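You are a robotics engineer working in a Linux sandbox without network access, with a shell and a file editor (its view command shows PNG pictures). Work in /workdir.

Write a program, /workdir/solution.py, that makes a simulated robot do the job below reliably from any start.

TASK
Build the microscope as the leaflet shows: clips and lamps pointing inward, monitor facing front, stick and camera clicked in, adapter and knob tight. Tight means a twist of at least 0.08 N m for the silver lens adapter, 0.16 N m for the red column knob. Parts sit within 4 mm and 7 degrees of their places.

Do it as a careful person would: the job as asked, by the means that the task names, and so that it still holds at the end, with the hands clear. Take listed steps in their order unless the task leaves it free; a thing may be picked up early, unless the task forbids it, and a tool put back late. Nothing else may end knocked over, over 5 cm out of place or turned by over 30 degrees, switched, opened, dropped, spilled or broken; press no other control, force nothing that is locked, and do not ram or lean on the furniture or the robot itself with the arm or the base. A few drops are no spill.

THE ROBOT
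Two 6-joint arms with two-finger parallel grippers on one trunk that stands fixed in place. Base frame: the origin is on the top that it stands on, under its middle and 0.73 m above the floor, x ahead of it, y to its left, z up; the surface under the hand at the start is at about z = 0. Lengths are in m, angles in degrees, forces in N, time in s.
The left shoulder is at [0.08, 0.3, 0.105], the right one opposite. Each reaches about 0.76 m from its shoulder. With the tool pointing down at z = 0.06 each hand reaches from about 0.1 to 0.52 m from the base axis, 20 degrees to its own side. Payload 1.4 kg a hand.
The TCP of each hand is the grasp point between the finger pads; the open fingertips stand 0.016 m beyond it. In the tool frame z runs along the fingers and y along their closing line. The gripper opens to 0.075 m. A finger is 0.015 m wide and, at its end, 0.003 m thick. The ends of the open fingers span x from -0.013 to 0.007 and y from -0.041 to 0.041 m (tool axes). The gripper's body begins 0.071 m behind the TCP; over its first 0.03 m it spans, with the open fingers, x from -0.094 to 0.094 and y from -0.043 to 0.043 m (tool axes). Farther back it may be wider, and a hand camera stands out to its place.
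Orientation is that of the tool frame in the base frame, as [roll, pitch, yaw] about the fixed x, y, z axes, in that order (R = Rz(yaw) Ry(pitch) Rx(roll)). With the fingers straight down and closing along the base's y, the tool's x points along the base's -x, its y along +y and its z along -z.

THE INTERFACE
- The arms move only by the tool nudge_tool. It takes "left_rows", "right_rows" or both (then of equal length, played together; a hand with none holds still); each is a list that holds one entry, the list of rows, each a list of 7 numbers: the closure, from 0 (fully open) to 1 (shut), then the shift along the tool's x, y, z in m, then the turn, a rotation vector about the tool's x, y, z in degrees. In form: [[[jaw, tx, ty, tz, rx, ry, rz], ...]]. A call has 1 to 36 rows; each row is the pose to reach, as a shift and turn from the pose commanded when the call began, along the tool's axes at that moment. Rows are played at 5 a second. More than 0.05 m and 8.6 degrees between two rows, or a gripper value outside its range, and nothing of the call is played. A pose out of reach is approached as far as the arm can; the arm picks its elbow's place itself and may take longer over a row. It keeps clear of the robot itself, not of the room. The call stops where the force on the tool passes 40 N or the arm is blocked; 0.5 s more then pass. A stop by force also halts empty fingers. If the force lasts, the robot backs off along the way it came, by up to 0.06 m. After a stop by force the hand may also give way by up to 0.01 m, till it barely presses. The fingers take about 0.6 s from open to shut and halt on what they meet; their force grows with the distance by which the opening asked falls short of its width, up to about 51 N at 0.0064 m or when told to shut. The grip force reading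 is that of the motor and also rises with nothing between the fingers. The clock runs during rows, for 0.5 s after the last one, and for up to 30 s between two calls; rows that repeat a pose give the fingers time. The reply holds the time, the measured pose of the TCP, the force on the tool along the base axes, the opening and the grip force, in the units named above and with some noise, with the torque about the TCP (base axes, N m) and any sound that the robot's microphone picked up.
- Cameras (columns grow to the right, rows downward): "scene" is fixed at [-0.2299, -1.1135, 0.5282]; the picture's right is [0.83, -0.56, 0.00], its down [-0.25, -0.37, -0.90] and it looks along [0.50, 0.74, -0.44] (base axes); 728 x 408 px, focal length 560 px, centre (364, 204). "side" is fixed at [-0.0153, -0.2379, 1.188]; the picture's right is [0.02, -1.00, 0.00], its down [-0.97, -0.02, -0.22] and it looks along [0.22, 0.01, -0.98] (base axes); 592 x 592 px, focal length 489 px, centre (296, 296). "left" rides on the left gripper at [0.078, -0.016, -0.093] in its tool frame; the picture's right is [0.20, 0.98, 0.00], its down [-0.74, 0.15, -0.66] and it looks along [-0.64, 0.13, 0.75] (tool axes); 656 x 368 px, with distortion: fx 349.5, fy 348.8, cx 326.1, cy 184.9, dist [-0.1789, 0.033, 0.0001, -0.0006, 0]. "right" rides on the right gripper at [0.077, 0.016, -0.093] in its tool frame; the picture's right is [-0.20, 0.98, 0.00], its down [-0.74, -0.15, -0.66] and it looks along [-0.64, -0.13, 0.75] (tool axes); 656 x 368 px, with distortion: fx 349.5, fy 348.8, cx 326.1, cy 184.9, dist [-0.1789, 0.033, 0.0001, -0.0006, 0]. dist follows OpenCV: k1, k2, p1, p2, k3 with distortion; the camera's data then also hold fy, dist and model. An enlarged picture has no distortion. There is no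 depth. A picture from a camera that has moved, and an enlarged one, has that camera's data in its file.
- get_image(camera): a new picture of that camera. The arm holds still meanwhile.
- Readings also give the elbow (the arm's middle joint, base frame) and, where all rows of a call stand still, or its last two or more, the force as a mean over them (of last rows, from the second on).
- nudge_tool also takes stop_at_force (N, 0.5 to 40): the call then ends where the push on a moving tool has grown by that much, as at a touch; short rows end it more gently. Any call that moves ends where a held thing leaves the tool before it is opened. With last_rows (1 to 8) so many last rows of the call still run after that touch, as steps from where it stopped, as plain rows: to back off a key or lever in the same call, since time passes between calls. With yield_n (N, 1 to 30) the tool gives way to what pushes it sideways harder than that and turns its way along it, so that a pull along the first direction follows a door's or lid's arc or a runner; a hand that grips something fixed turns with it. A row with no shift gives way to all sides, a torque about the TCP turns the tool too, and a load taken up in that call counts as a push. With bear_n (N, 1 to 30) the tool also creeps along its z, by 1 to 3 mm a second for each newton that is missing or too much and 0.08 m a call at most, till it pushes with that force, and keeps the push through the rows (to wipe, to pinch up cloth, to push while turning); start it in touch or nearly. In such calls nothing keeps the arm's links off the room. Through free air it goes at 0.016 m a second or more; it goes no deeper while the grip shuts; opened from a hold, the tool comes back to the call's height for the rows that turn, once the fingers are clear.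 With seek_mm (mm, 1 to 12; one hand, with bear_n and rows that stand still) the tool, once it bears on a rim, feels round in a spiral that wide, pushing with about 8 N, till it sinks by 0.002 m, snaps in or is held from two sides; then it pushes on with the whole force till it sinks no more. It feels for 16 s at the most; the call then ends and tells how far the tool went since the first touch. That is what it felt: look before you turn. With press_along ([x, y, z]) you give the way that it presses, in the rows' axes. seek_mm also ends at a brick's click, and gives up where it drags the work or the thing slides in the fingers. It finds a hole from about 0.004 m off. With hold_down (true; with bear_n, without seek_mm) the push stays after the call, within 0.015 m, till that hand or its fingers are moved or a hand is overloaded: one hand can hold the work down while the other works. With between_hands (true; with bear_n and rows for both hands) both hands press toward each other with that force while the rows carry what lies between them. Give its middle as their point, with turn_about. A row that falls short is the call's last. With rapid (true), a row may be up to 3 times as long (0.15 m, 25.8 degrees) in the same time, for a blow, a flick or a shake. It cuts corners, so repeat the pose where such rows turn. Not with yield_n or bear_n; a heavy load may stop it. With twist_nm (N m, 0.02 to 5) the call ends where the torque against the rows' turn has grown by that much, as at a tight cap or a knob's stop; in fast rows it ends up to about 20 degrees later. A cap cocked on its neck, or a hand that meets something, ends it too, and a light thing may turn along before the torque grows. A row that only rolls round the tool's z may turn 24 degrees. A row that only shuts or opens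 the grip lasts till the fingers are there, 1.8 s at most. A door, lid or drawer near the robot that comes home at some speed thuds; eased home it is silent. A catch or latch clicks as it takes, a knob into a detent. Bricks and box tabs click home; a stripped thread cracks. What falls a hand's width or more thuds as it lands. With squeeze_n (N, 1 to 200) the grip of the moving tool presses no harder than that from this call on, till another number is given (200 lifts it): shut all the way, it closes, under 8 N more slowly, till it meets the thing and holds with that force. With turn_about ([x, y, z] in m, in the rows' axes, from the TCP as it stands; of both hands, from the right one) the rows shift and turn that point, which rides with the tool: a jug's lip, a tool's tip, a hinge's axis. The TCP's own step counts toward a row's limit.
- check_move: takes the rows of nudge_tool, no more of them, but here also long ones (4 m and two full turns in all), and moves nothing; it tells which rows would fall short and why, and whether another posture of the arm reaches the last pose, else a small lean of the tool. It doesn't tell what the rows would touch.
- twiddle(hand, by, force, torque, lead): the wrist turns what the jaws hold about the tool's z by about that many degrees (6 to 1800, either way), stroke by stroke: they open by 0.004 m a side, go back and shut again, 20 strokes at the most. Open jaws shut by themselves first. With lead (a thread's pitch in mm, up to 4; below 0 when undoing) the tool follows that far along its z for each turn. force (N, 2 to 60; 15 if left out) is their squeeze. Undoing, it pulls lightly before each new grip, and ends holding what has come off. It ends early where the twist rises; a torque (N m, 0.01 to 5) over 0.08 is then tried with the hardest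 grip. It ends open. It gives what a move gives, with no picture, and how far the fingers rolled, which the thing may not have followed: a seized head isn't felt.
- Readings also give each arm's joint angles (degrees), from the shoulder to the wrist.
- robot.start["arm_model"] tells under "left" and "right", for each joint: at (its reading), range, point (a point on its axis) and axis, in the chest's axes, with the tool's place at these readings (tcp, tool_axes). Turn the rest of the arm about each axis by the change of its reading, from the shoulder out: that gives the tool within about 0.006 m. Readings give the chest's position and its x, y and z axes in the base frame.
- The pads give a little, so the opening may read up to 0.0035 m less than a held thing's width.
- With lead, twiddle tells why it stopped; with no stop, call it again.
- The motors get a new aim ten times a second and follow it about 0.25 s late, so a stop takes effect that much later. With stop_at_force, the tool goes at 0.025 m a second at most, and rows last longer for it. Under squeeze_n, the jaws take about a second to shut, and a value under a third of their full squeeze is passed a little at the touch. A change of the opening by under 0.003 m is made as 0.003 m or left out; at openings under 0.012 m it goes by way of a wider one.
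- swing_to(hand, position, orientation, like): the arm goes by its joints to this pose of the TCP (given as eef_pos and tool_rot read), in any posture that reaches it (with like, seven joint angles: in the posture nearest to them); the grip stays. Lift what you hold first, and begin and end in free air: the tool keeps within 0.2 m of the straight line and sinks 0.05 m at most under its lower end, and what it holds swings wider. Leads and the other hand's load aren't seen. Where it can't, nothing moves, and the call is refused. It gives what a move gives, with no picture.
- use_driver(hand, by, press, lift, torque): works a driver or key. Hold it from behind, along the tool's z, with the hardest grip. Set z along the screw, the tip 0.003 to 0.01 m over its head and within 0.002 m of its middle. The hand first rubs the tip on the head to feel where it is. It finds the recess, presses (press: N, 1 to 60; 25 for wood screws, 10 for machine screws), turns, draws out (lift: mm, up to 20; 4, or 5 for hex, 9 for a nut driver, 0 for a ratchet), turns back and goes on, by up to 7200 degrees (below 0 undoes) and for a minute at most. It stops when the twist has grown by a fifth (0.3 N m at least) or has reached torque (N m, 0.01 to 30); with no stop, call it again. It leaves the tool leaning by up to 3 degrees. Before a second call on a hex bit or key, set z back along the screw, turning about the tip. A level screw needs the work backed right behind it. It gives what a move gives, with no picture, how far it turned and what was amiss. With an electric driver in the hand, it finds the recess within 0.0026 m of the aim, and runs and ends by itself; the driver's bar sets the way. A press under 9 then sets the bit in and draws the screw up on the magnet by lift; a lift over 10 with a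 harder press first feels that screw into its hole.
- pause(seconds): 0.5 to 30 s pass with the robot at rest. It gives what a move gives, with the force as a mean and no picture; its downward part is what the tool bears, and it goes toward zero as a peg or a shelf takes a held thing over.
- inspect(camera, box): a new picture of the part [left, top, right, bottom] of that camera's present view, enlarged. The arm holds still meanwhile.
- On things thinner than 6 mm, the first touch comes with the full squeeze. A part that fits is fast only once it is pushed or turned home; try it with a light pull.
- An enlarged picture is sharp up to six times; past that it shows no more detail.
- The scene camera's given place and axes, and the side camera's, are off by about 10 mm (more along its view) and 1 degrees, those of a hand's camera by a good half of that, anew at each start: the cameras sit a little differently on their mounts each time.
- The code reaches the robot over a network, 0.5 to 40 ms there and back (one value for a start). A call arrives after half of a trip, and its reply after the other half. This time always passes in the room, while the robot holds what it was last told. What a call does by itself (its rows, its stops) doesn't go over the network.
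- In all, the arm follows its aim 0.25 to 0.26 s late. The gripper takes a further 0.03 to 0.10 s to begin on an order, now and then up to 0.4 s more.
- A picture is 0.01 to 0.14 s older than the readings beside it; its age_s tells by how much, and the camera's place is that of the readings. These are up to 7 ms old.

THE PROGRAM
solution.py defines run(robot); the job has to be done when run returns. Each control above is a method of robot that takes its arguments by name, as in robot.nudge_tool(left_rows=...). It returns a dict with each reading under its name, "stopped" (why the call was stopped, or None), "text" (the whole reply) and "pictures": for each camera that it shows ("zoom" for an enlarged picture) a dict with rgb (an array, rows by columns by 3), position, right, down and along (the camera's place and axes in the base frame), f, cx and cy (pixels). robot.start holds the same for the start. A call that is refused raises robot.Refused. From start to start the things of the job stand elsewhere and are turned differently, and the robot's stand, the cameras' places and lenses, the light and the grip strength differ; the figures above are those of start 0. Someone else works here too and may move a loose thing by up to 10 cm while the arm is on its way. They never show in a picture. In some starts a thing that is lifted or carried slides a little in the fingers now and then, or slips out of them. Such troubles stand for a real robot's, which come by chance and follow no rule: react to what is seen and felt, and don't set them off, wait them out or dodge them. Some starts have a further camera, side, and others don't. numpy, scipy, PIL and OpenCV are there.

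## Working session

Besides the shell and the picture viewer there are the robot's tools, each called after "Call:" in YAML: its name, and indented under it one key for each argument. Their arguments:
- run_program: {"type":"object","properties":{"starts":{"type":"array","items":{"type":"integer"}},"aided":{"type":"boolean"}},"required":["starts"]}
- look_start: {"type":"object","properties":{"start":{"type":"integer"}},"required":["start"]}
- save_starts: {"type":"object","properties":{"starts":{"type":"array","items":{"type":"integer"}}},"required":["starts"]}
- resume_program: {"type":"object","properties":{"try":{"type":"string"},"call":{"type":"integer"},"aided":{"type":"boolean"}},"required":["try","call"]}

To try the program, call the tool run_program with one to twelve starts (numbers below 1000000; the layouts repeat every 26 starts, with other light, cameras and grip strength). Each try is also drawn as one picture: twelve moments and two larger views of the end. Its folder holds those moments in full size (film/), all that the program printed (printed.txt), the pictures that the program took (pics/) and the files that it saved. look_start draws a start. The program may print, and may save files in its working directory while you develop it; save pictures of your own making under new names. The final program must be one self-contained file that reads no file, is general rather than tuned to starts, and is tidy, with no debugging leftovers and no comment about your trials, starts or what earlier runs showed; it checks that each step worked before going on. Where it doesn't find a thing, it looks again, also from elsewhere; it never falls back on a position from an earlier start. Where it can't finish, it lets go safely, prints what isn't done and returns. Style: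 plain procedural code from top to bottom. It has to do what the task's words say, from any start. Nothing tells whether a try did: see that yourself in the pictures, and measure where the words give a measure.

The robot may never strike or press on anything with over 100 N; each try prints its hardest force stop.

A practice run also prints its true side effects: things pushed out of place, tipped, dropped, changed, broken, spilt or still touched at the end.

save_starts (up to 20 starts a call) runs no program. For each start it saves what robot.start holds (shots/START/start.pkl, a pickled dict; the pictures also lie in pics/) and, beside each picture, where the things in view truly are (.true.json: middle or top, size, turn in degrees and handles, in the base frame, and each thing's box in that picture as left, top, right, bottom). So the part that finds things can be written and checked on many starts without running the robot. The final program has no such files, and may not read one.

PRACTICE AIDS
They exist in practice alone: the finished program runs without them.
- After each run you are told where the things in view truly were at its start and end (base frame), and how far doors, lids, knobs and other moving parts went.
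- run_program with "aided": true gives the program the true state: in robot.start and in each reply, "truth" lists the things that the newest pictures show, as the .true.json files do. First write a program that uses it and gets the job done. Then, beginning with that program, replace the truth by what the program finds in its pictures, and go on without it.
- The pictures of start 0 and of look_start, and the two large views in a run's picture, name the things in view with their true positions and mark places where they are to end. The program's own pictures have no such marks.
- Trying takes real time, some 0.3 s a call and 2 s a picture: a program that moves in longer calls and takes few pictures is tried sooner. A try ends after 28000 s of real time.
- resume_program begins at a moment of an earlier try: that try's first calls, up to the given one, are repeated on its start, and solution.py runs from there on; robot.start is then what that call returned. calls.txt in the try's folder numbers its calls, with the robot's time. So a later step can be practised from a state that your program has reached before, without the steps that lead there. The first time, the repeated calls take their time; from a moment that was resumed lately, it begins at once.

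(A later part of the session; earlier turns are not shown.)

```bash
cd /workdir; sed -n 561,1080p solution.py
```

```text
def send(arm, rows, **options):
    reply = arm.job.robot.nudge_tool(**{arm.hand + "_rows": [np.array(rows).tolist()]}, **options)
    take_readings(arm.job, reply)
    heard = str(reply.get("heard"))
    arm.job.snaps += len(re.findall("snap|click", heard)) - heard.count("pop")
    return reply


def dead_band(arm, joints):
    """How far each joint trails its aim. The shoulder sticks more when it bears much."""
    return DEAD_BAND + 0.1 * DEG * np.maximum(0, np.abs(gravity_torques(arm, joints)) - 8)


def play(arm, path, lean=0, **options):
    """Plays rows of true joints. Each joint's aim is led by its dead band in the way that it moves, and by lean."""
    band = dead_band(arm, path[-1])
    lead, last, aims = np.clip(arm.aim - arm.read, -band, band), arm.read, [arm.aim]
    for joints, extra in zip(read_joints(arm, np.array(path)), np.broadcast_to(lean, np.shape(path))):
        lead, last = np.clip(lead + 4 * (joints - last), -band, band), joints
        aims += list(joint_line(arm, aims[-1], np.clip(joints + lead + extra, LOWEST, HIGHEST), 0.04))
    for first in range(1, len(aims), 36):
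        steps = to_vector(inv(tool_pose(arm.stated, arm.aim)) @ tool_pose(arm.stated, np.array(aims[first:first + 36])))
        reply = send(arm, [[1 - arm.jaw / FULL_OPENING, *step[:3], *step[3:] / DEG] for step in steps], **options)
        if reply["stopped"] or "out of reach" in reply["text"]:
            arm.aim = arm.read if reply["stopped"] else arm.read + present_lean(arm, reply)
            break
        arm.aim = aims[first + len(steps) - 1]
    return reply


def play_freely(arm, path):
    """Plays rows that should touch nothing. There the aim can be no farther off than the joints' friction explains."""
    if play(arm, path)["stopped"]:
        raise Trouble("the arm was stopped on its way")
    band = 1.5 * dead_band(arm, arm.joints)
    arm.aim = arm.read + np.clip(arm.aim - arm.read, -band, band)


def set_jaw(arm, opening, **options):
    """Moves the fingers alone."""
    if opening == arm.jaw and not options:
        return
    arm.jaw = float(np.clip(opening, 0, FULL_OPENING))
    row = [1 - arm.jaw / FULL_OPENING, 0, 0, 0, 0, 0, 0]
    send(arm, [row] * 3, **options)


def joint_line(arm, start, goal, step=0.03):
    """Rows from start to goal, straight in the joints."""
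    T = tool_pose(arm, np.linspace(start, goal, 9))
    moves = to_vector(inv(T[:-1]) @ T[1:])
    longest = max(np.linalg.norm(moves[:, :3], axis=1).max() / step, np.linalg.norm(moves[:, 3:], axis=1).max() / (3.5 * step))
    return np.linspace(start, goal, 2 + int(8 * longest))[1:]


def nearest_joints(arm, T, start):
    """The joints within the limits that come nearest to a tool pose; the tool leans sooner than it leaves its place."""
    exact = joints_for(arm, T)
    if joint_room(arm, exact) > 0:
        return exact
    low, high = LOWEST + arm.offsets + DEG, HIGHEST + arm.offsets - DEG
    return least_squares(lambda joints: to_vector(inv(T) @ tool_pose(arm, joints)) * (1, 1, 1, 0.02, 0.02, 0.02) / MM,
                         np.clip(start, low, high), bounds=(low, high), max_nfev=15).x


def straight_line(arm, goal, step=0.01):
    """Rows that take the tool straight to a pose, or as near as the joints allow."""
    start = tool(arm)
    move = to_vector(inv(start) @ goal)
    count = 1 + int(max(np.linalg.norm(move[:3]) / step, np.linalg.norm(move[3:]) / (5 * step)))
    path = [arm.joints]
    for T in start @ from_vector(np.linspace(0 * move, move, count + 1)[1:]):
        path.append(nearest_joints(arm, T, path[-1]))
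    return np.array(path[1:])


def glide(arm, goal, step=0.01, within=None):
    """Goes straight to a near pose and, given a tolerance in mm, corrects until the tool is that near.

    The joints of a stretched arm stick and jump, so the tolerance grows with each correction."""
    if np.linalg.norm((goal - tool(arm))[:3, 3]) > 0.15:
        raise Trouble("the hand is far from its place")
    for count in range(11):
        play_freely(arm, straight_line(arm, goal, step))
        miss = to_vector(inv(tool(arm)) @ goal)
        if not within or np.linalg.norm(miss * [1, 1, 1, 0.06, 0.06, 0.06]) < (within + 0.07 * count ** 2) * MM:
            return
    if np.linalg.norm(miss[:3]) > (7 + within) * MM:
        raise Trouble("the hand does not get to its place")


def obstacles(arm):
    return {name: T for name, T in arm.job.places.items() if not (arm.load and name == arm.load.name)}


def room_at(arm, joints):
    return clearance(arm, joints, arm.opening, obstacles(arm), arm.load, beside=other_arm(arm).joints)


def route(arm, goal, widening=0.03):
    """Corners of a free way to the goal's joints, well over the table, found by growing a tree from either end; or None."""
    if not np.isfinite(goal).all():
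        raise Trouble("a pose is out of reach")
    rng, ends = arm.job.rng, np.array([arm.joints, goal])
    at_ends = room_at(arm, ends)

    def free(a, b):
        path = joint_line(arm, a, b, 0.012)
        from_ends = np.linalg.norm(path[:, None] - ends, axis=-1)
        wanted = np.minimum(0.015, (at_ends - 1.5 * MM + widening * from_ends).min(1))
        return (room_at(arm, path) > wanted).all()

    def above(end):
        centres, radii = placed_balls(arm, end, arm.opening, arm.load)
        missing = CRUISING_HEIGHT - (centres[:, 2] - radii).min()
        higher = nearest_joints(arm, raised(tool_pose(arm, end), missing), end) if missing > 0.01 else end
        return [end, higher] if missing > 0.01 and swing_is_safe(higher) and free(end, higher) else [end]

    leaving, arriving = above(ends[0]), above(ends[1])[::-1]
    if free(leaving[-1], arriving[0]):
        return leaving[1:] + arriving
    trees = [[leaving[-1:]], [arriving[:1]]]
    for trial in range(600):
        mine, theirs = trees[trial % 2], trees[1 - trial % 2]
        branch = mine[rng.integers(len(mine))]
        pull = rng.uniform() * (theirs[0][0] - branch[-1]) * rng.integers(2)
        corner = branch[-1] + pull + 0.6 * rng.uniform(0.25, 1) ** 2 * (rng.normal(size=6) * 0.6 - [0, 0.5, 0.5, 0, 0, 0])
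        corner = np.clip(corner, LOWEST + arm.offsets + 3 * DEG, HIGHEST + arm.offsets - 3 * DEG)
        if swing_is_safe(corner) and free(branch[-1], corner):
            mine.append(branch + [corner])
            for other in sorted(theirs, key=lambda b: np.linalg.norm(b[-1] - corner))[:2]:
                if free(corner, other[-1]):
                    way = (mine[-1] + other[::-1])[::1 if trial % 2 == 0 else -1]
                    for i in range(len(way) - 2, 0, -1):
                        if free(way[i - 1], way[i + 1]):
                            del way[i]
                    return leaving[1:] + way[1:-1] + arriving
    return route(arm, goal, widening / 3) if widening > 0.005 else None


def paced_line(arm, start, goal):
    """Rows from start to goal, the shorter the less room there is."""
    path = joint_line(arm, start, goal, 0.006)
    rows = np.ceil(np.cumsum(1 / np.clip(np.round(room_at(arm, path) / (4 * MM)), 1, 5)) - 0.01)
    return path[np.r_[np.diff(rows) > 0, True]]


def back_off(arm):
    """Draws the hand back along its fingers, as far as it has no less room there."""
    path = straight_line(arm, backed(tool(arm), 0.04))
    free = np.minimum.accumulate(room_at(arm, path)) > min(room_at(arm, arm.joints), 5 * MM) - 3 * MM
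    if free.any():
        play(arm, path[free])


def travel(arm, goal):
    """Goes to some joints by a free way. Where none leads from here, or the robot holds the arm up, it backs off first."""
    for _ in range(3):
        corners = route(arm, goal)
        if corners:
            play_freely(arm, np.vstack([paced_line(arm, a, b) for a, b in zip([arm.joints] + corners, corners)] + [goal]))
            if np.linalg.norm((tool(arm) - tool_pose(arm, goal))[:3, 3]) < 0.03:
                return
        back_off(arm)
    if not corners:
        raise Trouble("no free way was found")


def rise(arm, height=0.3):
    play_freely(arm, straight_line(arm, raised(tool(arm), max(0, height - tool(arm)[2, 3])), 0.015))
# ---------------------------------------------------------------------------------------------------
# Fitting shapes to pictures. Here poses and points are in the camera's frame.
# ---------------------------------------------------------------------------------------------------

def project(pic, points):
    return points[..., :2] / np.maximum(points[..., 2:], 1e-3) * pic.f + pic.centre


def ray_span(planes, eye, rays, grow):
    """Where each ray enters and leaves a convex solid."""
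    slope = rays @ planes[:, :3].T
    t = (grow - planes[:, 3] - planes[:, :3] @ eye) / np.where(np.abs(slope) < 1e-12, 1e-12, slope)
    return np.where(slope <= -1e-12, t, 0).max(1), np.where(slope > -1e-12, t, 1).min(1)


def hidden(points, things):
    """Which points lie behind any of the things, each a shape, its pose and a margin."""
    out = np.zeros(len(points), bool)
    for S, T, grow in things:
        eye, rays = inv(T)[:3, 3], points @ T[:3, :3]
        for s in S.solids:
            enter, leave = ray_span(s.planes, eye, rays, grow)
            hit = leave > enter
            for hole in s.holes if hit.any() else ():
                first, last = ray_span(hole.planes, eye, rays, 0.2 * MM)
                hit &= (first > enter) | (last < leave)
            out |= hit
    return out


def behind(points, balls):
    """Which points lie behind any of the balls (x, y, z, radius)."""
    shares = np.clip(points @ balls[:, :3].T / (points ** 2).sum(1, keepdims=True), 0, 1)
    return (np.linalg.norm(shares[..., None] * points[:, None] - balls[:, :3], axis=-1) < balls[:, 3]).any(1)


def outline(S, eye):
    """A shape's edge points and their directions, with the flanks of its drums as seen from the eye."""
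    points, ways = [S.points], [S.ways]
    for frame, ((r0, z0), (r1, z1)) in S.flanks:
        x, y, z = apply(inv(frame), [eye])[0]
        ratio = (r0 + (r1 - r0) * (z - z0) / (z1 - z0)) / np.hypot(x, y)
        for angle in np.arctan2(y, x) + np.arccos(ratio) * np.array([1, -1]) if abs(ratio) < 1 else ():
            a, b = apply(frame, [(r * np.cos(angle), r * np.sin(angle), h) for r, h in ((r0, z0), (r1, z1))])
            n = max(3, int(abs(z1 - z0) / S.step))
            points.append(np.linspace(a, b, n + 2)[1:-1])
            ways.append(np.tile((b - a) / np.linalg.norm(b - a), (n, 1)))
    return np.vstack(points), np.vstack(ways)


def in_frame(pic, points, border=4):
    pixels = project(pic, points)
    return (points[..., 2] > 0.01) & (pixels > border).all(-1) & (pixels < pic.size - 1 - border).all(-1)


def visible_edges(pic, S, T, others):
    """The edge points that should show, in the shape's frame, and their normals in the picture."""
    points, ways = outline(S, inv(T)[:3, 3])
    C, D = apply(T, points), ways @ T[:3, :3].T
    along = D[:, :2] - C[:, :2] * D[:, 2:] / np.maximum(C[:, 2:], 1e-3)
    length = np.linalg.norm(along, axis=1)
    keep = np.flatnonzero(in_frame(pic, C) & (length > 0.15))
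    keep = keep[~hidden(C[keep], [(S, T, -0.15 * MM), *others]) & ~behind(C[keep], pic.other_arm)]
    return points[keep], np.c_[-along[keep, 1], along[keep, 0]] / length[keep, None]


@lru_cache(6)
def softened(pic):
    return cv2.GaussianBlur(pic.rgb.astype(np.float32), (0, 0), 0.7)


def nearest_edges(pic, pixels, normals, reach):
    """For each point the distance along its normal to the likeliest edge, and that edge's strength."""
    steps = np.arange(-reach - 2, reach + 3)
    line = pixels[:, None] + steps[:, None] * normals[:, None]
    grids = [(line + k * normals[:, None, ::-1] * [1, -1]).astype(np.float32) for k in range(-2, 3)]
    colour = np.mean([cv2.remap(softened(pic), g, None, cv2.INTER_LINEAR, borderMode=cv2.BORDER_REPLICATE) for g in grids], 0)
    slope = np.sqrt(((colour[:, 2:] - colour[:, :-2]) ** 2).mean(2))
    a, b, c = slope[:, :-2], slope[:, 1:-1], slope[:, 2:]
    offsets = steps[2:-2] + np.clip(0.5 * (a - c) / np.minimum(a - 2 * b + c, -1e-6), -0.5, 0.5)
    contrast = b / (2 + 0.05 * colour[:, 2:-2].mean(2))
    strength = np.where((b >= a) & (b > c) & (contrast > 0.6), contrast ** 2 / (contrast ** 2 + 4), 0)
    best = np.arange(len(pixels)), (strength * np.exp(-2 * (offsets / reach) ** 2)).argmax(1)
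    return offsets[best], strength[best]


def edge_slopes(pic, T, points, normals):
    """How far each edge moves in the picture for a small change of the pose."""
    C = apply(T, points)
    g = np.c_[normals, -(normals * C[:, :2]).sum(1) / C[:, 2]] * pic.f / C[:, 2:] @ T[:3, :3]
    return np.c_[g, np.cross(points, g)]


def refine(pic, S, T, guess, cover, others, reaches=(8, 5, 3, 2)):
    """Pulls a pose onto the nearest edges. Gives the pose, the share of edges met and the information gained."""
    prior = inv(cover)
    for reach in reaches:
        points, normals = visible_edges(pic, S, T, others)
        if len(points) < 12:
            return T, 0.0, np.zeros((6, 6))
        pixels = project(pic, apply(T, points))
        offsets, strength = nearest_edges(pic, pixels, normals, reach)
        for scale in reach * np.array([0.5, 0.25, 0.25]):
            error = offsets + ((pixels - project(pic, apply(T, points))) * normals).sum(1)
            weight = strength / (1 + (error / scale) ** 2) ** 2 / reach ** 2
            J = edge_slopes(pic, T, points, normals)
            info = J.T @ (J * weight[:, None])
            T = T @ from_vector(np.linalg.solve(info + prior, J.T @ (weight * error) - prior @ to_vector(inv(guess) @ T)))
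    return T, float(np.mean(strength * np.exp(-0.5 * error ** 2))), info


@lru_cache(12)
def edge_maps(pic, width):
    """For each of 12 directions, how strong an edge (0 to 255) lies within that many pixels."""
    if width:
        box = np.ones((width + 1, width + 1))
        return np.array([cv2.blur(cv2.dilate(m, box), box.shape) for m in edge_maps(pic, 0)])
    gx, gy = (cv2.Sobel(softened(pic), -1, dx, 1 - dx, scale=0.25) for dx in (1, 0))
    xx, xy, yy = (cv2.blur(m.mean(2), (3, 3)) for m in (gx * gx, gx * gy, gy * gy))
    power = (xx + yy) / (2 + 0.05 * softened(pic).mean(2)) ** 2
    ways = [(float(np.cos(a)), float(np.sin(a))) for a in np.arange(12) * np.pi / 12]
    shares = np.array([(xx * c * c + 2 * xy * c * s + yy * s * s) / (xx + yy + 1e-6) for c, s in ways])
    return np.clip(255 * shares ** 6 * power / (power + 4), 0, 255).astype(np.uint8)


@lru_cache(32)
def colour_map(pic, colour):
    """How well each pixel suits a colour, judged against the table's. Anything but table earns half marks."""
    ratio = np.log((softened(pic) + 4) / (pic.table + 4)).astype(np.float32)
    light, red, blue = ratio.mean(2), ratio[..., 0] - ratio[..., 1], ratio[..., 2] - ratio[..., 1]
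    table = np.hypot(red, blue) < 0.07
    light -= np.median(light[table]) if table.mean() > 0.05 else 0
    thing = np.maximum((red + blue - 0.14 + 0.13 * np.maximum(-0.55 - light, 0)) / 0.035, (np.abs(red - blue) - 0.3) / 0.06)
    grey = [thing, (0.5 - red) / 0.1, (0.45 - np.abs(blue - red)) / 0.1]
    tests = {"any": [thing], "grey": grey, "dark": [thing, (-0.3 - light) / 0.15], "pale": grey + [(light + 0.45) / 0.15],
             "blue": [(blue - red - 0.45) / 0.12], "red": [(red - 0.75) / 0.12, (blue + 0.15) / 0.1],
             "wood": [(red - 0.35) / 0.07, (-0.1 - blue) / 0.07]}[colour]
    return 0.5 + 0.25 * (np.tanh(thing / 2) + np.tanh(np.min(tests, 0) / 2))


def sample(pic, image, points, *layer):
    x, y = np.moveaxis(np.clip(project(pic, points) + 0.5, 0, pic.size - 1).astype(int), -1, 0)
    return image[(*layer, y, x)]


def colour_match(pic, S, poses):
    """The share of a shape's inside that is seen in its colour, at each pose."""
    total = sum(sample(pic, colour_map(pic, c), apply(poses, S.inside[S.colours == c])).sum(-1) for c in set(S.colours))
    return total / max(1, len(S.inside))


def fit(pic, S, guess, cover, others, rng):
    """Searches the poses that the covariance allows, narrowing down on the best, and refines those."""
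    points, normals = visible_edges(pic, S, guess, others)
    if len(points) < 12:
        return guess, 0.0, np.zeros((6, 6))
    some = rng.permutation(len(points))[:160]
    points, normals = points[some], normals[some]
    ways = np.round(np.arctan2(normals[:, 1], normals[:, 0]) * 12 / np.pi).astype(int) % 12
    root, best = np.linalg.cholesky(cover), np.zeros((1, 6))
    for width, scale, count, keep in ((8, 1.2, 2500, 60), (4, 0.3, 1500, 30), (2, 0.1, 1000, 200)):
        tried = best[rng.integers(len(best), size=count)] + scale * rng.normal(size=(count, 6))
        tried[0] = 0
        poses = guess @ from_vector(tried @ root.T)
        merit = sample(pic, edge_maps(pic, width), apply(poses, points), ways).mean(1) / 255
        merit = merit + 0.25 * colour_match(pic, S, poses) - 0.002 * (tried ** 2).sum(1)
        best = tried[np.argsort(-merit)[:keep]]
    results = []
    while len(best) and len(results) < 3:
        results.append(refine(pic, S, guess @ from_vector(root @ best[0]), guess, cover, others))
        best = best[np.linalg.norm(best - best[0], axis=1) > 1]
    return max(results, key=lambda r: r[1] + 0.25 * colour_match(pic, S, r[0]))


# ---------------------------------------------------------------------------------------------------
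# Looking: pictures, calibration and the search for the parts
# ---------------------------------------------------------------------------------------------------

def picture_pose(picture):
    axes = np.array([picture["right"], picture["down"], picture["along"]]).T
    return pose(picture["position"], Rotation.from_matrix(axes).as_rotvec())


def camera_pose(arm, joints):
    return tool_pose(arm, joints) @ arm.mount


def view_from(arm, joints):
    """What is known of a hand camera's picture before it is taken."""
    camera, lens = camera_pose(arm, joints), arm.lens
    balls = {either: placed_balls(either, joints if either is arm else either.joints, either.opening)
             for either in (arm, other_arm(arm))}
    own, theirs = (np.c_[apply(inv(camera), centres), radii] for centres, radii in balls.values())
    theirs = theirs[(np.abs(theirs[:, :2]) - theirs[:, 2:3] < 2 * theirs[:, 3:]).all(1)]
    return Record(arm=arm, pose=camera, f=lens["f"], centre=np.array([lens["cx"], lens["cy"]]), table=arm.table,
                  size=np.array(lens["rgb"].shape[1::-1]), fingers=finger_shape(round(arm.opening, 1)),
                  other_arm=theirs, robot=np.vstack([own, theirs]))


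def photograph(arm, points):
    """An enlarged picture from the hand's camera that takes in the points."""
    pic, (k1, k2) = view_from(arm, arm.joints), arm.lens["dist"][:2]
    C = apply(inv(pic.pose), points)
    xy = np.clip(C[:, :2] / np.maximum(C[:, 2:], 0.02), -1.2, 1.2)
    r2 = (xy ** 2).sum(1, keepdims=True)
    pixels = xy * (1 + k1 * r2 + k2 * r2 ** 2) * pic.f + pic.centre
    low, high = np.clip(pixels.min(0) - 10, 0, pic.size), np.clip(pixels.max(0) + 10, 0, pic.size)
    half = np.maximum((high - low) / 2, pic.size / 10)
    middle = np.clip((low + high) / 2, half, pic.size - half)
    box = np.r_[middle - half, middle + half].round().astype(int).tolist()
    zoom = arm.job.robot.inspect(camera=arm.hand, box=box)["pictures"]["zoom"]
    pic.rgb = np.asarray(zoom["rgb"], np.uint8)
    pic.f, pic.centre, pic.size = zoom["f"], np.array([zoom["cx"], zoom["cy"]]) - 0.5, np.array(pic.rgb.shape[1::-1])
    pic.read = joints_for(arm.stated, picture_pose(zoom) @ inv(arm.stated.mount))
    pic.pose = camera_pose(arm, true_joints(arm, pic.read))
    return pic


@lru_cache(32)
def open_view(pic):
    """Where the picture shows something other than the robot."""
    mask = np.ones(pic.size[::-1], np.uint8)
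    for centre, radius in zip(pic.robot[:, :3], pic.robot[:, 3] + 2 * MM):
        if centre[2] > 2.5 * radius and np.abs(centre[:2]).max() < 1.5 * centre[2]:
            cv2.circle(mask, project(pic, centre).astype(int).tolist(), int(radius * pic.f / centre[2]), 0, -1)
    return mask


def news_in(pic):
    """How far each pixel shows something other than the known things in their own colours."""
    solids = [(apply(inv(pic.pose) @ T, s.corners), s.colour)
              for name, T in pic.arm.job.places.items() for s in shape_of(name).solids if s.colour]
    known = np.zeros(pic.size[::-1], np.float32)
    for corners, colour in sorted(solids, key=lambda s: pic.pose[2, :3] @ s[0].mean(0)):
        if corners[:, 2].min() > 0.02:
            mask = cv2.fillConvexPoly(np.zeros(known.shape, np.uint8), cv2.convexHull(project(pic, corners).astype(np.int32)), 1)
            known = np.where(mask, colour_map(pic, colour), known) if mask.any() else known
    return np.clip(2 - 2 * known, 0, 1)


def occluders(pic, name, T):
    """The fingers and the known things that may hide a thing at T, the latter set low to spare edges that rest on them."""
    job = pic.arm.job
    places = job.places | {part: T @ place for part, place in job.contents.get(name, {}).items()}
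    if pic.arm.load:
        places[pic.arm.load.name] = pic.pose @ inv(pic.arm.mount) @ pic.arm.load.pose
    target = project(pic, apply(inv(pic.pose) @ T, shape_of(name).corners))
    things = [(pic.fingers, inv(pic.arm.mount), 0.7 * MM)]
    for other, place in places.items():
        S, seen = shape_of(other), inv(pic.pose) @ place
        pixels = project(pic, apply(seen, S.corners))
        if other != name and S.visible and (pixels.min(0) < target.max(0)).all() and (pixels.max(0) > target.min(0)).all():
            things.append((S, inv(pic.pose) @ raised(place, -2 * MM), 0.5 * MM))
    return things


def measure(pic, name, guess, cover):
    """The pose of a thing near a guess, the share of its edges met, and the information gained."""
    T, score, info = fit(pic, shape_of(name), inv(pic.pose) @ guess, cover, occluders(pic, name, guess), pic.arm.job.rng)
    return pic.pose @ T, score, info


def shows_tongue(pic, name, T):
    points, _ = visible_edges(pic, shape_of(name), inv(pic.pose) @ T, occluders(pic, name, T))
    return (points[:, 0] > 8 * MM).sum() > 16


def tongues(pic, name, hub):
    """A clip's poses all round its hub, and how much the edges met tell about the turn of each."""
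    poses, scores, infos = map(np.array, zip(*[measure(pic, name, T, spread(0.7, (0.3, 0.3, 6))) for T in hub @ YAWS]))
    return poses, scores * infos[:, 5, 5]


def find_tongue(pic, name, hub):
    """A clip's pose, turned to where its tongue is seen; None if the picture does not tell."""
    poses, merit = tongues(pic, name, hub)
    best = poses[merit.argmax()]
    stands_out = merit.max() > 2.5 * merit[np.abs(yaw_of(inv(best) @ poses)) > 20].max()
    return best if stands_out and shows_tongue(pic, name, hub) and shows_tongue(pic, name, best) else None


def viewpoints(arm, target, near, far):
    """Safe joints from which the camera sees a point from above, clear of the fingers and of the arm."""
    low, high = (0, 0.1, 0, near, 10 * DEG, -0.3), (2 * np.pi, 58 * DEG, 2 * np.pi, far, 16 * DEG, 0.3)
    around, slant, roll, distance, up, aside = arm.job.rng.uniform(low, high, (12000, 6)).T
    camera = (pose(target, np.outer(around, UP)) @ pose(turn=np.outer(slant, (0, 1, 0)))
              @ pose(np.outer(distance, UP), np.outer(roll, UP)) @ FINGERS_DOWN @ pose(turn=np.c_[-up, aside, 0 * up]))
    joints = joints_for(arm, camera @ inv(arm.mount))
    joints = joints[joint_room(arm, joints) > 5 * DEG]
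    joints = joints[swing_is_safe(joints)][:700]
    if len(joints):
        joints = joints[room_at(arm, joints) > 0.019]
        centres, radii = placed_balls(arm, joints, arm.opening)
        sight = np.linspace(camera_pose(arm, joints)[:, :3, 3], target, 12, axis=1)[:, 2:]
        gaps = np.linalg.norm(centres[:, None, :15] - sight[:, :, None], axis=-1) - radii[:15]
        joints = joints[gaps.min((1, 2)) > 0.03]
    return joints


def share_seen(arm, joints, name, place):
    """The share of a thing's edges that the camera would see from these joints."""
    view, S = view_from(arm, joints), shape_of(name)
    points, _ = visible_edges(view, S, inv(view.pose) @ place, occluders(view, name, place))
    return len(points) / len(outline(S, (inv(place) @ view.pose)[:3, 3])[0])


def clear_view(arm, names):
    """Joints from which the camera sees much of all these things, and the share of the worst seen one's edges."""
    places = arm.job.places
    options = viewpoints(arm, apply(places[names[0]], shape_of(names[0]).corners).mean(0), 0.15, 0.32)[:30]
    return max(((joints, min(share_seen(arm, joints, name, places[name]) for name in names)) for joints in options),
               key=lambda option: option[1], default=(None, 0))


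def park(arm):
    if np.abs(arm.joints - PARKED[arm.hand]).max() > 5 * DEG:
        travel(arm, PARKED[arm.hand])


def make_room(arm):
    park(other_arm(arm))


def views_of(job, target, half, count):
    """Wide pictures of a square of the table, from different sides."""
    by_reach = sorted(job.arms.values(), key=lambda a: abs(np.linalg.norm(target - SHOULDERS[a.hand]) - 0.33))
    for arm, far in zip(by_reach * 2, (0.48, 0.48, 0.7, 0.7)):
        make_room(arm)
        options = viewpoints(arm, target, 0.3, far)
        if len(options) > 5:
            break
    else:
        return []
    ways = camera_pose(arm, options)[:, :3, 3] - target
    ways /= np.linalg.norm(ways, axis=1, keepdims=True)
    merit, pics = ways[:, 2].copy(), []
    for _ in range(count):
        best = np.argmax(merit - 0.05 * np.abs(options - arm.joints).max(1))
        travel(arm, options[best])
        set_jaw(arm, 0)
        pics.append(photograph(arm, target + half * np.array([(1, 1, 0), (1, -1, 0), (-1, 1, 0), (-1, -1, 0)])))
        pics[-1].news = news_in(pics[-1])
        merit -= np.maximum(0, 0.6 - np.linalg.norm(ways - ways[best], axis=1))
    return pics


def find_mount(arm):
    """Finds how the camera really sits, from its own view of the fingers, and the table's colour in it."""
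```

```bash
cd /workdir; sed -n 1081,1500p solution.py
```

```text
    for target in ((0.35, 0.1, 0), (0.3, 0.0, 0), (0.4, 0.2, 0)):
        target = np.array(target) * (1, np.sign(SHOULDERS[arm.hand][1]), 1)
        options = viewpoints(arm, target, 0.35, 0.55)
        travel(arm, options[np.abs(options - arm.joints).max(1).argmin()])
        set_jaw(arm, 60)
        pic = photograph(arm, apply(camera_pose(arm, arm.joints), [(-0.8, -0.55, 1), (0.8, 0.5, 1)]))
        T, score, _ = fit(pic, pic.fingers, inv(arm.stated.mount), spread(6, 0.4), [], arm.job.rng)
        colours = np.log(softened(pic)[::4, ::4].reshape(-1, 3) + 4)
        colours = colours[colours.mean(1) > np.percentile(colours.mean(1), 35)]
        green = colours @ (-0.5, 1, -0.5)
        arm.table = np.exp(np.median(colours[green > np.percentile(green, 60)], 0)) - 4
        if score > 0.55:
            arm.mount = arm.seen_mount = inv(T)
            return
    raise Trouble(f"the {arm.hand} camera does not see its fingers")


def calibrate(job):
    """Fits the joints' offsets and give, the cameras' mounts, the arms' feet and the base's place to all views of it."""
    sizes = np.r_[DEG * np.array([0.6, 0.9, 0.9, 3, 3, 3, 0, 0.06, 0.07, 0.2, 0.3, 0.2]), [0.7 * MM] * 3, [0.25 * DEG] * 3,
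                  [10 * MM] * 3, 0.3 * DEG, 0.6 * DEG, 0]
    start = job.places["base"]

    def misfit(x):
        job.places["base"], out = start @ at(20 * x[0], 20 * x[1], 0, 2 * x[2]), [0.01 * x[:3], x[3:]]
        for arm, v in zip(job.arms.values(), x[3:].reshape(2, -1) * sizes):
            arm.offsets, arm.give, arm.mount = v[:6], GIVE + v[6:12], from_vector(v[12:18]) @ arm.seen_mount
            arm.foot = arm.stated.foot @ from_vector(v[18:])
            gap = tool_pose(arm, true_joints(arm, HOME)) - tool_pose(arm.stated, HOME)
            out.append(gap[:3, 3] / (2 * MM, 2 * MM, 4 * MM))
            if arm.sightings:
                read, seen, weight = map(np.array, zip(*arm.sightings))
                error = to_vector(inv(camera_pose(arm, true_joints(arm, read)) @ seen) @ job.places["base"])
                out.append((weight @ error[..., None]).ravel())
        return np.concatenate(out)

    job.calibration = least_squares(misfit, np.r_[0, 0, 0, job.calibration[3:]], loss="soft_l1", f_scale=2, max_nfev=12).x
    misfit(job.calibration)
    for arm in job.arms.values():
        arm.joints, job.places[arm.hand + " foot"] = true_joints(arm, arm.read), arm.foot


def note_sighting(pic, T, info):
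    seen = inv(pic.pose) @ T
    cover = 4 * inv(info + inv(spread(30, 10))) + spread(0.3, 0.12, inv(seen) @ inv(pic.arm.mount)) + spread(0.3, 0.05)
    pic.arm.sightings.append((pic.read, seen, np.linalg.cholesky(inv(cover)).T))
    calibrate(pic.arm.job)


CELL, RIM = 3 * MM, 50                                            # a map's cell, and the cells of its border


def map_axes(middle, half):
    return [m + CELL * np.arange(-int(h / CELL) - RIM, int(h / CELL) + RIM) for m, h in zip(middle, half)]


@lru_cache(64)
def colour_layer(pics, middle, half, colour, level):
    """A map of how well a level plane over the table suits a colour in all pictures."""
    xs, ys = map_axes(middle, half)
    grid = np.stack(np.broadcast_arrays(xs[:, None], ys, 0.012 * level + 0.003), -1)
    total, weight = 0, np.float32(0.2)
    for pic in pics:
        pixels = project(pic, apply(inv(pic.pose), grid)).astype(np.float32)
        seen = cv2.remap(open_view(pic), pixels, None, cv2.INTER_NEAREST)
        total += seen * cv2.remap(colour_map(pic, colour) * pic.news, pixels, None, cv2.INTER_LINEAR)
        weight += seen
    return total / weight


def likely_poses(pics, name, middle, half, yaws, rest=np.eye(4)):
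    """The best places on the table for a thing, by its colours in all pictures and by other colours around it."""
    xs, ys = map_axes(middle, half)
    S = shape_of(name)
    corners, inside = apply(rest, S.corners), apply(rest, S.inside)
    angles = np.arange(24) * np.pi / 12
    ways = np.c_[np.cos(angles), np.sin(angles), 0 * angles]
    body = inside.mean(0) * (1, 1, 0)
    halo = body + ways * (((corners - body) @ ways.T).max(0) + 4 * MM)[:, None]
    probes = [(inside, S.colours, 1 / len(inside)), (halo, ["any"] * len(halo), -1 / len(halo))]
    for part, place in pics[0].arm.job.contents.get(name, {}).items():
        probes.append((apply(place, shape_of(part).inside), shape_of(part).colours, 0.15 / len(shape_of(part).inside)))
    merit = np.zeros((len(yaws), len(xs) - 2 * RIM, len(ys) - 2 * RIM), np.float32)
    for plane, yaw in zip(merit, yaws):
        for points, colours, weight in probes:
            for (x, y, z), colour in zip(apply(at(yaw=yaw), points), colours):
                i, j = np.clip([RIM + round(x / CELL), RIM + round(y / CELL)], 0, 2 * RIM)
                layer = colour_layer(tuple(pics), tuple(middle), half, colour, int(max(z, 0) / 0.012))
                plane += weight * layer[i:i + plane.shape[0], j:j + plane.shape[1]]
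    found = []
    while len(found) < 40 and merit.max() > 0.15:
        k, i, j = np.unravel_index(merit.argmax(), merit.shape)
        found.append((pose((xs[i + RIM], ys[j + RIM], 0), yaws[k] * DEG * UP) @ rest, float(merit[k, i, j])))
        alike = np.abs((np.array(yaws) - yaws[k] + 180) % 360 - 180) < 100
        merit[alike, max(0, i - 6):i + 7, max(0, j - 6):j + 7] = -1
    return found


def find_base(job):
    """Looks along the table until the base is seen, then calibrates each arm on it from many postures."""
    for x, y in ((0.3, -0.22), (0.3, 0.05), (0.3, 0.25), (0.3, -0.4), (0.3, -0.1)) * 2:
        for pic in views_of(job, np.array([x, y, 0]), 0.22, 1):
            guesses = likely_poses([pic], "base", (x, y), (0.12, 0.2), range(-20, 21, 5))[:2]
            fits = [measure(pic, "base", T, spread((8, 8, 12), (2.5, 2.5, 4))) for T, _ in guesses]
            T, score, info = max(fits, key=lambda f: f[1], default=(None, 0, None))
            if score > 0.45:
                job.places["base"] = upright(T)
                note_sighting(pic, T, info)
        if "base" in job.places:
            break
    else:
        raise Trouble("the base was not found")
    del job.places["anything"]
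    for arm in (pic.arm, *[other for other in job.arms.values() if other is not pic.arm]):
        make_room(arm)
        set_jaw(arm, 0)
        base = job.places["surroundings"] = job.places["loose parts"] = job.places["base"]
        options = viewpoints(arm, apply(base, [(0.01, 0, 0.04)])[0], 0.24, 0.44)
        apart = np.minimum(np.linalg.norm(options - arm.joints, axis=1), 1)
        for count in range(min(14, len(options))):
            best = np.argmax(apart - 0.25 * np.abs(options - arm.joints).max(1))
            distance = np.linalg.norm(options - options[best], axis=1)
            apart = distance if count == 0 else np.minimum(apart, distance)
            travel(arm, options[best])
            base, doubt = job.places["base"], max(0.25, 0.7 ** len(arm.sightings))
            pic = photograph(arm, apply(base, 1.1 * SHAPES["base"].corners))
            T, score, info = measure(pic, "base", base, spread(14 * doubt, 3 * doubt, inv(base) @ pic.pose))
            if score > 0.45:
                note_sighting(pic, T, info)
        if len(arm.sightings) < 6:
            raise Trouble(f"the {arm.hand} arm could not be calibrated")
    job.places["surroundings"] = job.places["loose parts"] = job.places["base"]


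def centre_of(name, T):
    return apply(T, shape_of(name).inside).mean(0)


def floor_under(name, T):
    return apply(T, shape_of(name).corners)[:, 2].min()


def is_flat(name, T):
    """Whether a thing lies on the table with one of its axes upright."""
    return np.abs(T[2, :3]).max() > 0.97 and floor_under(name, T) < 4 * MM


def has_fallen(job, name):
    T = job.places[name]
    return not (holder_round(job, name) or (T[2, 2] > 0.999 and is_flat(name, T)))


def can_rest(job, name, T):
    """Whether a thing at T keeps out of all that is known, and lies flat on the table or else touches something."""
    inside = apply(T, shape_of(name).inside)
    gap = min(distances(apply(inv(place), inside), shape_of(other).solids).min() for other, place in job.places.items()
              if other not in ("table", "loose parts", "surroundings"))
    return gap > -3 * MM and (is_flat(name, T) or gap < 12 * MM)


def tumbles(name):
    """The poses, apart from their yaw, in which a part may lie or lean on the table or on something low."""
    for axis, angle, floor in product(np.eye(3)[:2], range(0, 360, 30), (0, 0.02, 0.035)):
        turn = pose(turn=angle * DEG * axis)
        if (angle % 180 or axis[0]) and (turn[2, 2] > -0.1 or not PARTS[kind_of(name)].reversible):
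            yield pose(np.r_[-centre_of(name, turn)[:2], floor - floor_under(name, turn)]) @ turn


def showing(pics, name, T):
    """The three pictures that show a thing best."""
    shown = []
    for pic in pics:
        points = apply(inv(pic.pose) @ T, shape_of(name).corners)
        share = np.mean(in_frame(pic, points) * sample(pic, open_view(pic), points))
        shown.append(share ** 4 * pic.f / abs(points[:, 2].mean()) if share > 0.6 else 0)
    return [pics[i] for i in np.argsort(shown)[:-4:-1] if shown[i]]


def confirm(pics, name, guess, lean):
    """Fits a thing, which may lean by some degrees, in the pictures that show it best.

    Gives its mean pose and the mean share of edges met."""
    def fits_round(T, slack, turn):
        axes = inv(T) @ pose(centre_of(name, T))
        cover = spread(slack * np.array([6, 6, 1.5 + 0.5 * lean]), (0.5 + slack * lean, 0.5 + slack * lean, turn), axes)
        return [measure(pic, name, T, cover) for pic in showing(pics, name, guess)]

    T, score, _ = max(fits_round(guess, 1, 12), key=lambda f: f[1], default=(guess, 0, None))
    if score < 0.3:
        return T, score / 2
    for slack in (0.4, 0.2) if lean else (0.4,):
        fits = fits_round(T, slack, 2)
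        scores = np.array([f[1] for f in fits]) + 1e-3
        T = T @ from_vector(np.average([to_vector(inv(T) @ f[0]) for f in fits], 0, scores ** 4))
    return T, scores.mean()


def confirm_filled(job, pics, name, guess, lean):
    """The same, with what stands in a holder counting for more than the holder itself."""
    T, score = confirm(pics, name, guess, lean)
    inside = [confirm(pics, part, T @ place, 0)[1] for part, place in job.contents.get(name, {}).items()]
    return T, (score + 2 * np.mean(inside or score)) / 3


def candidates(job, pics, name, middle, half, fallen):
    """Poses at which a loose thing may be, each with the share of its edges met and the merit of its colours."""
    turn = PARTS[kind_of(name)].turn
    yaws = yaw_of(YAWS) if fallen else yaw_of(job.places["base"]) + np.arange(-turn / 2, turn / 2 + (not turn), 7.5)
    guesses = [guess for rest in (tumbles(name) if fallen else [np.eye(4)])
               for guess in likely_poses(pics, name, middle, half, yaws, rest)]
    guesses = (guess for guess in sorted(guesses, key=lambda g: -g[1]) if can_rest(job, name, guess[0]))
    guesses = list(islice(guesses, 40 if fallen else 10))
    return [(*confirm_filled(job, pics, name, T, 12 * fallen), merit) for T, merit in guesses if merit > guesses[0][1] - 0.25]


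def spot(job, pics, name, middle, half, wanted, looks=0, fallen=False):
    """Looks for a loose thing in pictures of a part of the table, and notes its place. Tells whether it was found.

    Until a place has met the wanted share of edges in two pictures, it takes some closer looks at the likeliest ones."""
    looked = []
    while True:
        fits = candidates(job, pics, name, middle, half, fallen)
        T, score, _ = max(fits, key=lambda f: f[1] + 0.5 * f[2], default=(None, 0, 0))
        if score > wanted and len(showing(pics, name, T)) > 1:
            break
        centres = [centre_of(name, T) for T, _, _ in sorted(fits, key=lambda f: -0.5 * f[1] - f[2])]
        centres = [centre for centre in centres if all(np.linalg.norm(centre - other) > 0.04 for other in looked)]
        if not centres or len(looked) == looks:
            return False
        looked.append(centres[0])
        pics += views_of(job, centres[0], 0.09, 2)
    if kind_of(name) == "clip":
        turned = (find_tongue(pic, name, T) for pic in showing(pics, name, T))
        T = next((place for place in turned if place is not None), T)
    job.places |= {name: T} | {part: T @ place for part, place in job.contents.get(name, {}).items()}
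    return True


def survey(job):
    """Finds all loose things on the table round the base, the plain ones before the doubtful ones."""
    base, pics = job.places["base"], []
    for shift, wanted in ((0, 0.44), (0.04, 0.37), (-0.04, 0.3)):
        for y, x in ((0.34, -0.07), (0.34, 0.16), (0.15, 0.16), (0.15, -0.07), (-0.22, -0.07), (-0.22, 0.16),
                     (-0.44, 0.16), (-0.44, -0.07)):
            pics += views_of(job, apply(base, [(x + shift, y + shift, 0)])[0], 0.135, 2)
        for looks, name in product((0, 3), LOOSE):
            if name not in job.places:
                spot(job, pics, name, base[:2, 3] + (0.04, -0.06), (0.28, 0.5), wanted + 0.04 * (not looks), looks)
        if all(name in job.places for name in LOOSE):
            del job.places["loose parts"]
            return
    raise Trouble("not found: " + ", ".join(name for name in LOOSE if name not in job.places))


def holder_round(job, name):
    """The wooden holder that a part stands in, if any."""
    return next((holder for holder, parts in job.contents.items() if name in parts), None)


def steps_left(job):
    return [step for step in LEAFLET if step not in job.done]


def spot_at_seat(job, name, last, wanted):
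    """Looks whether a part that was last near its seat has dropped onto it, and notes its place if so."""
    step = steps_left(job)[0]
    seat = job.places[step.parent] @ step.seat
    if kind_of(name) != step.kind or np.linalg.norm((last - seat)[:2, 3]) > 0.09:
        return False
    seat = min(seat @ symmetries(name), key=lambda T: np.linalg.norm(T - last))
    pics = views_of(job, centre_of(name, raised(seat, step.depth / 2)), 0.12, 3)
    fits = [confirm(pics, name, raised(seat, height), 4) for height in np.linspace(0, step.depth, 2 + int(step.depth / 0.008))]
    T, score = max(fits, key=lambda f: f[1])
    if score > wanted:
        job.places[name] = T
    return score > wanted


def see_clip_ends(job, name):
    """Looks closely at which end of a clip's hub the tongue is on, and notes the clip as turned over if need be."""
    over, odds = at(z=14) @ pose(turn=(np.pi, 0, 0)), 1
    for pic in views_of(job, centre_of(name, job.places[name]), 0.04, 3):
        hub = measure(pic, name, job.places[name], spread(3, 2))[0]
        odds *= (tongues(pic, name, hub @ over)[1].max() + 100) / (tongues(pic, name, hub)[1].max() + 100)
    if odds > 4:
        job.places[name] = job.places[name] @ over


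def find_again(job, name):
    """Looks for a thing round its last place, and then farther afield, standing or fallen over."""
    name = holder_round(job, name) or name
    lost = {thing: job.places.pop(thing) for thing in (name, *job.contents.get(name, ()))}
    last, pics, wanted = centre_of(name, lost[name]) * (1, 1, 0), [], 0.46 - 0.02 * job.failures
    job.places["loose parts"] = job.places["base"]
    try:
        if spot_at_seat(job, name, lost[name], wanted):
            return
        for half, shifts in ((0.13, [(0, 0)]), (0.25, product((-0.1, 0.1), repeat=2))):
            for shift in shifts:
                pics += views_of(job, last + (*shift, 0), 0.15, 3)
            for looks, fallen in ((1, False), (2, name not in job.contents)):
                if pics and spot(job, pics, name, last[:2], (half, half), wanted, looks, fallen):
                    return see_clip_ends(job, name) if kind_of(name) == "clip" else None
        raise Trouble(f"the {name} was not found again")
    finally:
        job.places = lost | job.places
        del job.places["loose parts"]


def follow_base(job):
    """Looks whether the base has been pushed, and if so notes the new places of all that is built on it."""
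    last = job.places["base"]
    seen, score = confirm(views_of(job, last[:3, 3], 0.16, 3), "base", last, 0)
    seen = upright(seen)
    if score > 0.4 and np.linalg.norm(to_vector(inv(last) @ seen) * [1, 1, 1, 0.1, 0.1, 0.1]) > 1.8 * MM:
        job.places |= {name: seen @ inv(last) @ job.places[name] for name in ("base", *job.done.values())}


def begin(robot):
    job = Record(robot=robot, rng=np.random.default_rng(0), arms={}, calibration=np.zeros(51), done={}, missing=[],
                 contents={holder: dict(parts) for holder, parts in CONTENTS.items()}, snaps=0, failures=0,
                 places={name: np.eye(4) for name in ("table", "mast", "anything")})
    for hand in SHOULDERS:
        lens = robot.start["pictures"][hand]
        mount = inv(read_pose(robot.start, hand)) @ picture_pose(lens)
        stated = Record(foot=pose(SHOULDERS[hand]), mount=mount)
        job.arms[hand] = Record(job=job, hand=hand, lens=lens, stated=stated, foot=stated.foot, seen_mount=mount,
                                mount=mount, offsets=np.zeros(6), give=GIVE, sightings=[], table=np.full(3, 128.0),
                                jaw=FULL_OPENING, load=None)
    take_readings(job, robot.start)
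    for arm in job.arms.values():
        arm.aim, job.places[arm.hand + " foot"] = arm.read, arm.foot
    return job


# ---------------------------------------------------------------------------------------------------
# Choosing grasps that lead from where a part lies to where it goes
# ---------------------------------------------------------------------------------------------------

PAD = MM * np.array([-2, 0, 7])                                   # the spot of the fingers that pinches
TIPS = MM * np.array([(5.7, 0, 15.7), (-7.5, 0, 15.7)])
BACK = pose(np.outer([0, -0.017, -0.035], UP))                    # the way in and out along the fingers
WIDER = 16                                                        # opening beyond a part's width, to come round it
LOOSER = 10                                                       # the same, to leave it
OPENINGS = (WIDER, LOOSER, 7)
EXTRA_MOVE = 0.45                                                 # cost of handing a part over or putting it down


def above_floor(T, floor=0, opening=0):
    """Tool poses raised as far as the fingertips need."""
    lowest = apply(T, TIPS)[..., 2].min(-1) - np.abs(T[..., 2, 1]) * opening * MM / 2
    return raised(T, np.maximum(0, floor + 2 * MM - lowest))


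def hand_balls(hand, width, grip):
    """Centres and radii of the balls round an open hand on its way in to a grip."""
    balls = arm_balls(hand, width + WIDER)
    balls = balls[balls[:, 0] == 6]
    return apply(grip @ BACK[::2], balls[:, 1:4]).reshape(-1, 3), np.tile(balls[:, 4], 2)


@lru_cache(None)
def grips_for(kind, hand, fallen=False):
    """The ways to hold a part: tool poses in its frame, the widths pinched and a cost for being second best."""
    found, tilts = [], range(-180, 180, 6) if fallen else range(-102, 103, 6)
    pinches = [(np.eye(4), *pinch) for pinch in PARTS[kind].pinches]
    pinches += [(ACROSS, *pinch) for pinch in PARTS[kind].edgewise if fallen]
    for side, cost, width, points, azimuths in pinches:
        for point, azimuth, tilt in product(points, azimuths, tilts):
            grip = at(*point) @ side @ at(yaw=azimuth - 90) @ pose(turn=(0, tilt * DEG, 0)) @ FINGERS_DOWN @ pose(-PAD)
            grip = above_floor(grip)
            centres, radii = hand_balls(hand, width, grip)
            gap = (distances(centres, SHAPES[kind].solids) - radii).min()
            if gap > 2.5 * MM:
                found.append((grip, width, cost + 0.001 * abs(tilt) + 0.05 * (tilt > 0) + 0.3 * (gap < 4 * MM)))
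    poses, widths, costs = map(np.array, zip(*found))
    return Record(poses=poses, widths=widths, costs=costs)


def strain_of(ease, least=0.1):
    return np.where(ease > least, 1.5 * (1 - np.minimum(ease, 1)) ** 2, np.inf)


def strain(arm, tools, openings, places, lift, lean=0, least=0.1):
    """How hard it is to come in to tool poses and lift from them: 0 with room to spare, infinite if it cannot be done.

    On its way in the tool may lean a little to spare a joint, and on its way up by lean degrees.
    With each failed try at a step, less room will do."""
    shares, least = np.array([0.3, 0.6, 1]), least - 0.12 * arm.job.failures
    ease = np.where(joint_room(arm, joints_for(arm, tools)) > 0, 1.0, -1)
    tools, openings, near = tools[ease > 0, None], np.broadcast_to(openings, ease.shape)[ease > 0], ease > 0
    joints = joints_for(arm, np.concatenate([tools @ BACK, raised(tools, lift * shares)], 1))
    room = joint_room(arm, joints) / DEG + np.r_[0, 4, 9, lean * shares]
    each = np.where(swing_is_safe(joints), room / 8, -1).min(1)
    for opening in np.unique(openings):
        some = (each > least) & (openings == opening)
        if some.any():
            each[some] = np.minimum(each[some], clearance(arm, joints[some], opening, places, enough=5 * MM).min(1) / (5 * MM))
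    ease[near] = each
    return strain_of(ease, least)


def skewed(grips, twist, lean):
    """Grips that come in turned about the vertical and leaning sideways; a light part turns with the closing fingers."""
    pinch = apply(grips, [PAD])[..., 0, :]
    return pose(pinch) @ at(yaw=twist) @ pose(turn=lean * DEG * np.cross(grips[..., :3, 1], UP)) @ pose(-pinch) @ grips


def strain_on_table(arm, rests, grips, places, twist=0, lean=0, floor=0):
    plain, openings = rests[:, None] @ grips.poses, grips.widths + WIDER + abs(twist)
    slant, tools = np.abs(plain[..., 2, 1]), above_floor(skewed(plain, twist, lean), floor, openings)
    tools[(slant > 0.25) & (tools[..., 2, 3] > plain[..., 2, 3] + 2 * MM)] = np.nan
    return strain(arm, tools, openings, places, 0.03, 5) + abs(twist) / 20 + abs(lean) / 10 + slant / 2


def strain_at_goal(arm, goals, grips, widths, step, places):
    """The strain at each of a step's goals, with that of leaning, of reaching far and of a screwed part's stroke."""
    tools = goals[:, None] @ grips
    each = strain(arm, tools, widths + LOOSER, places, step.depth + 4 * MM)
    joints, over = (joints_for(arm, raised(tools[np.isfinite(each)], height)) for height in (0, step.depth))
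```

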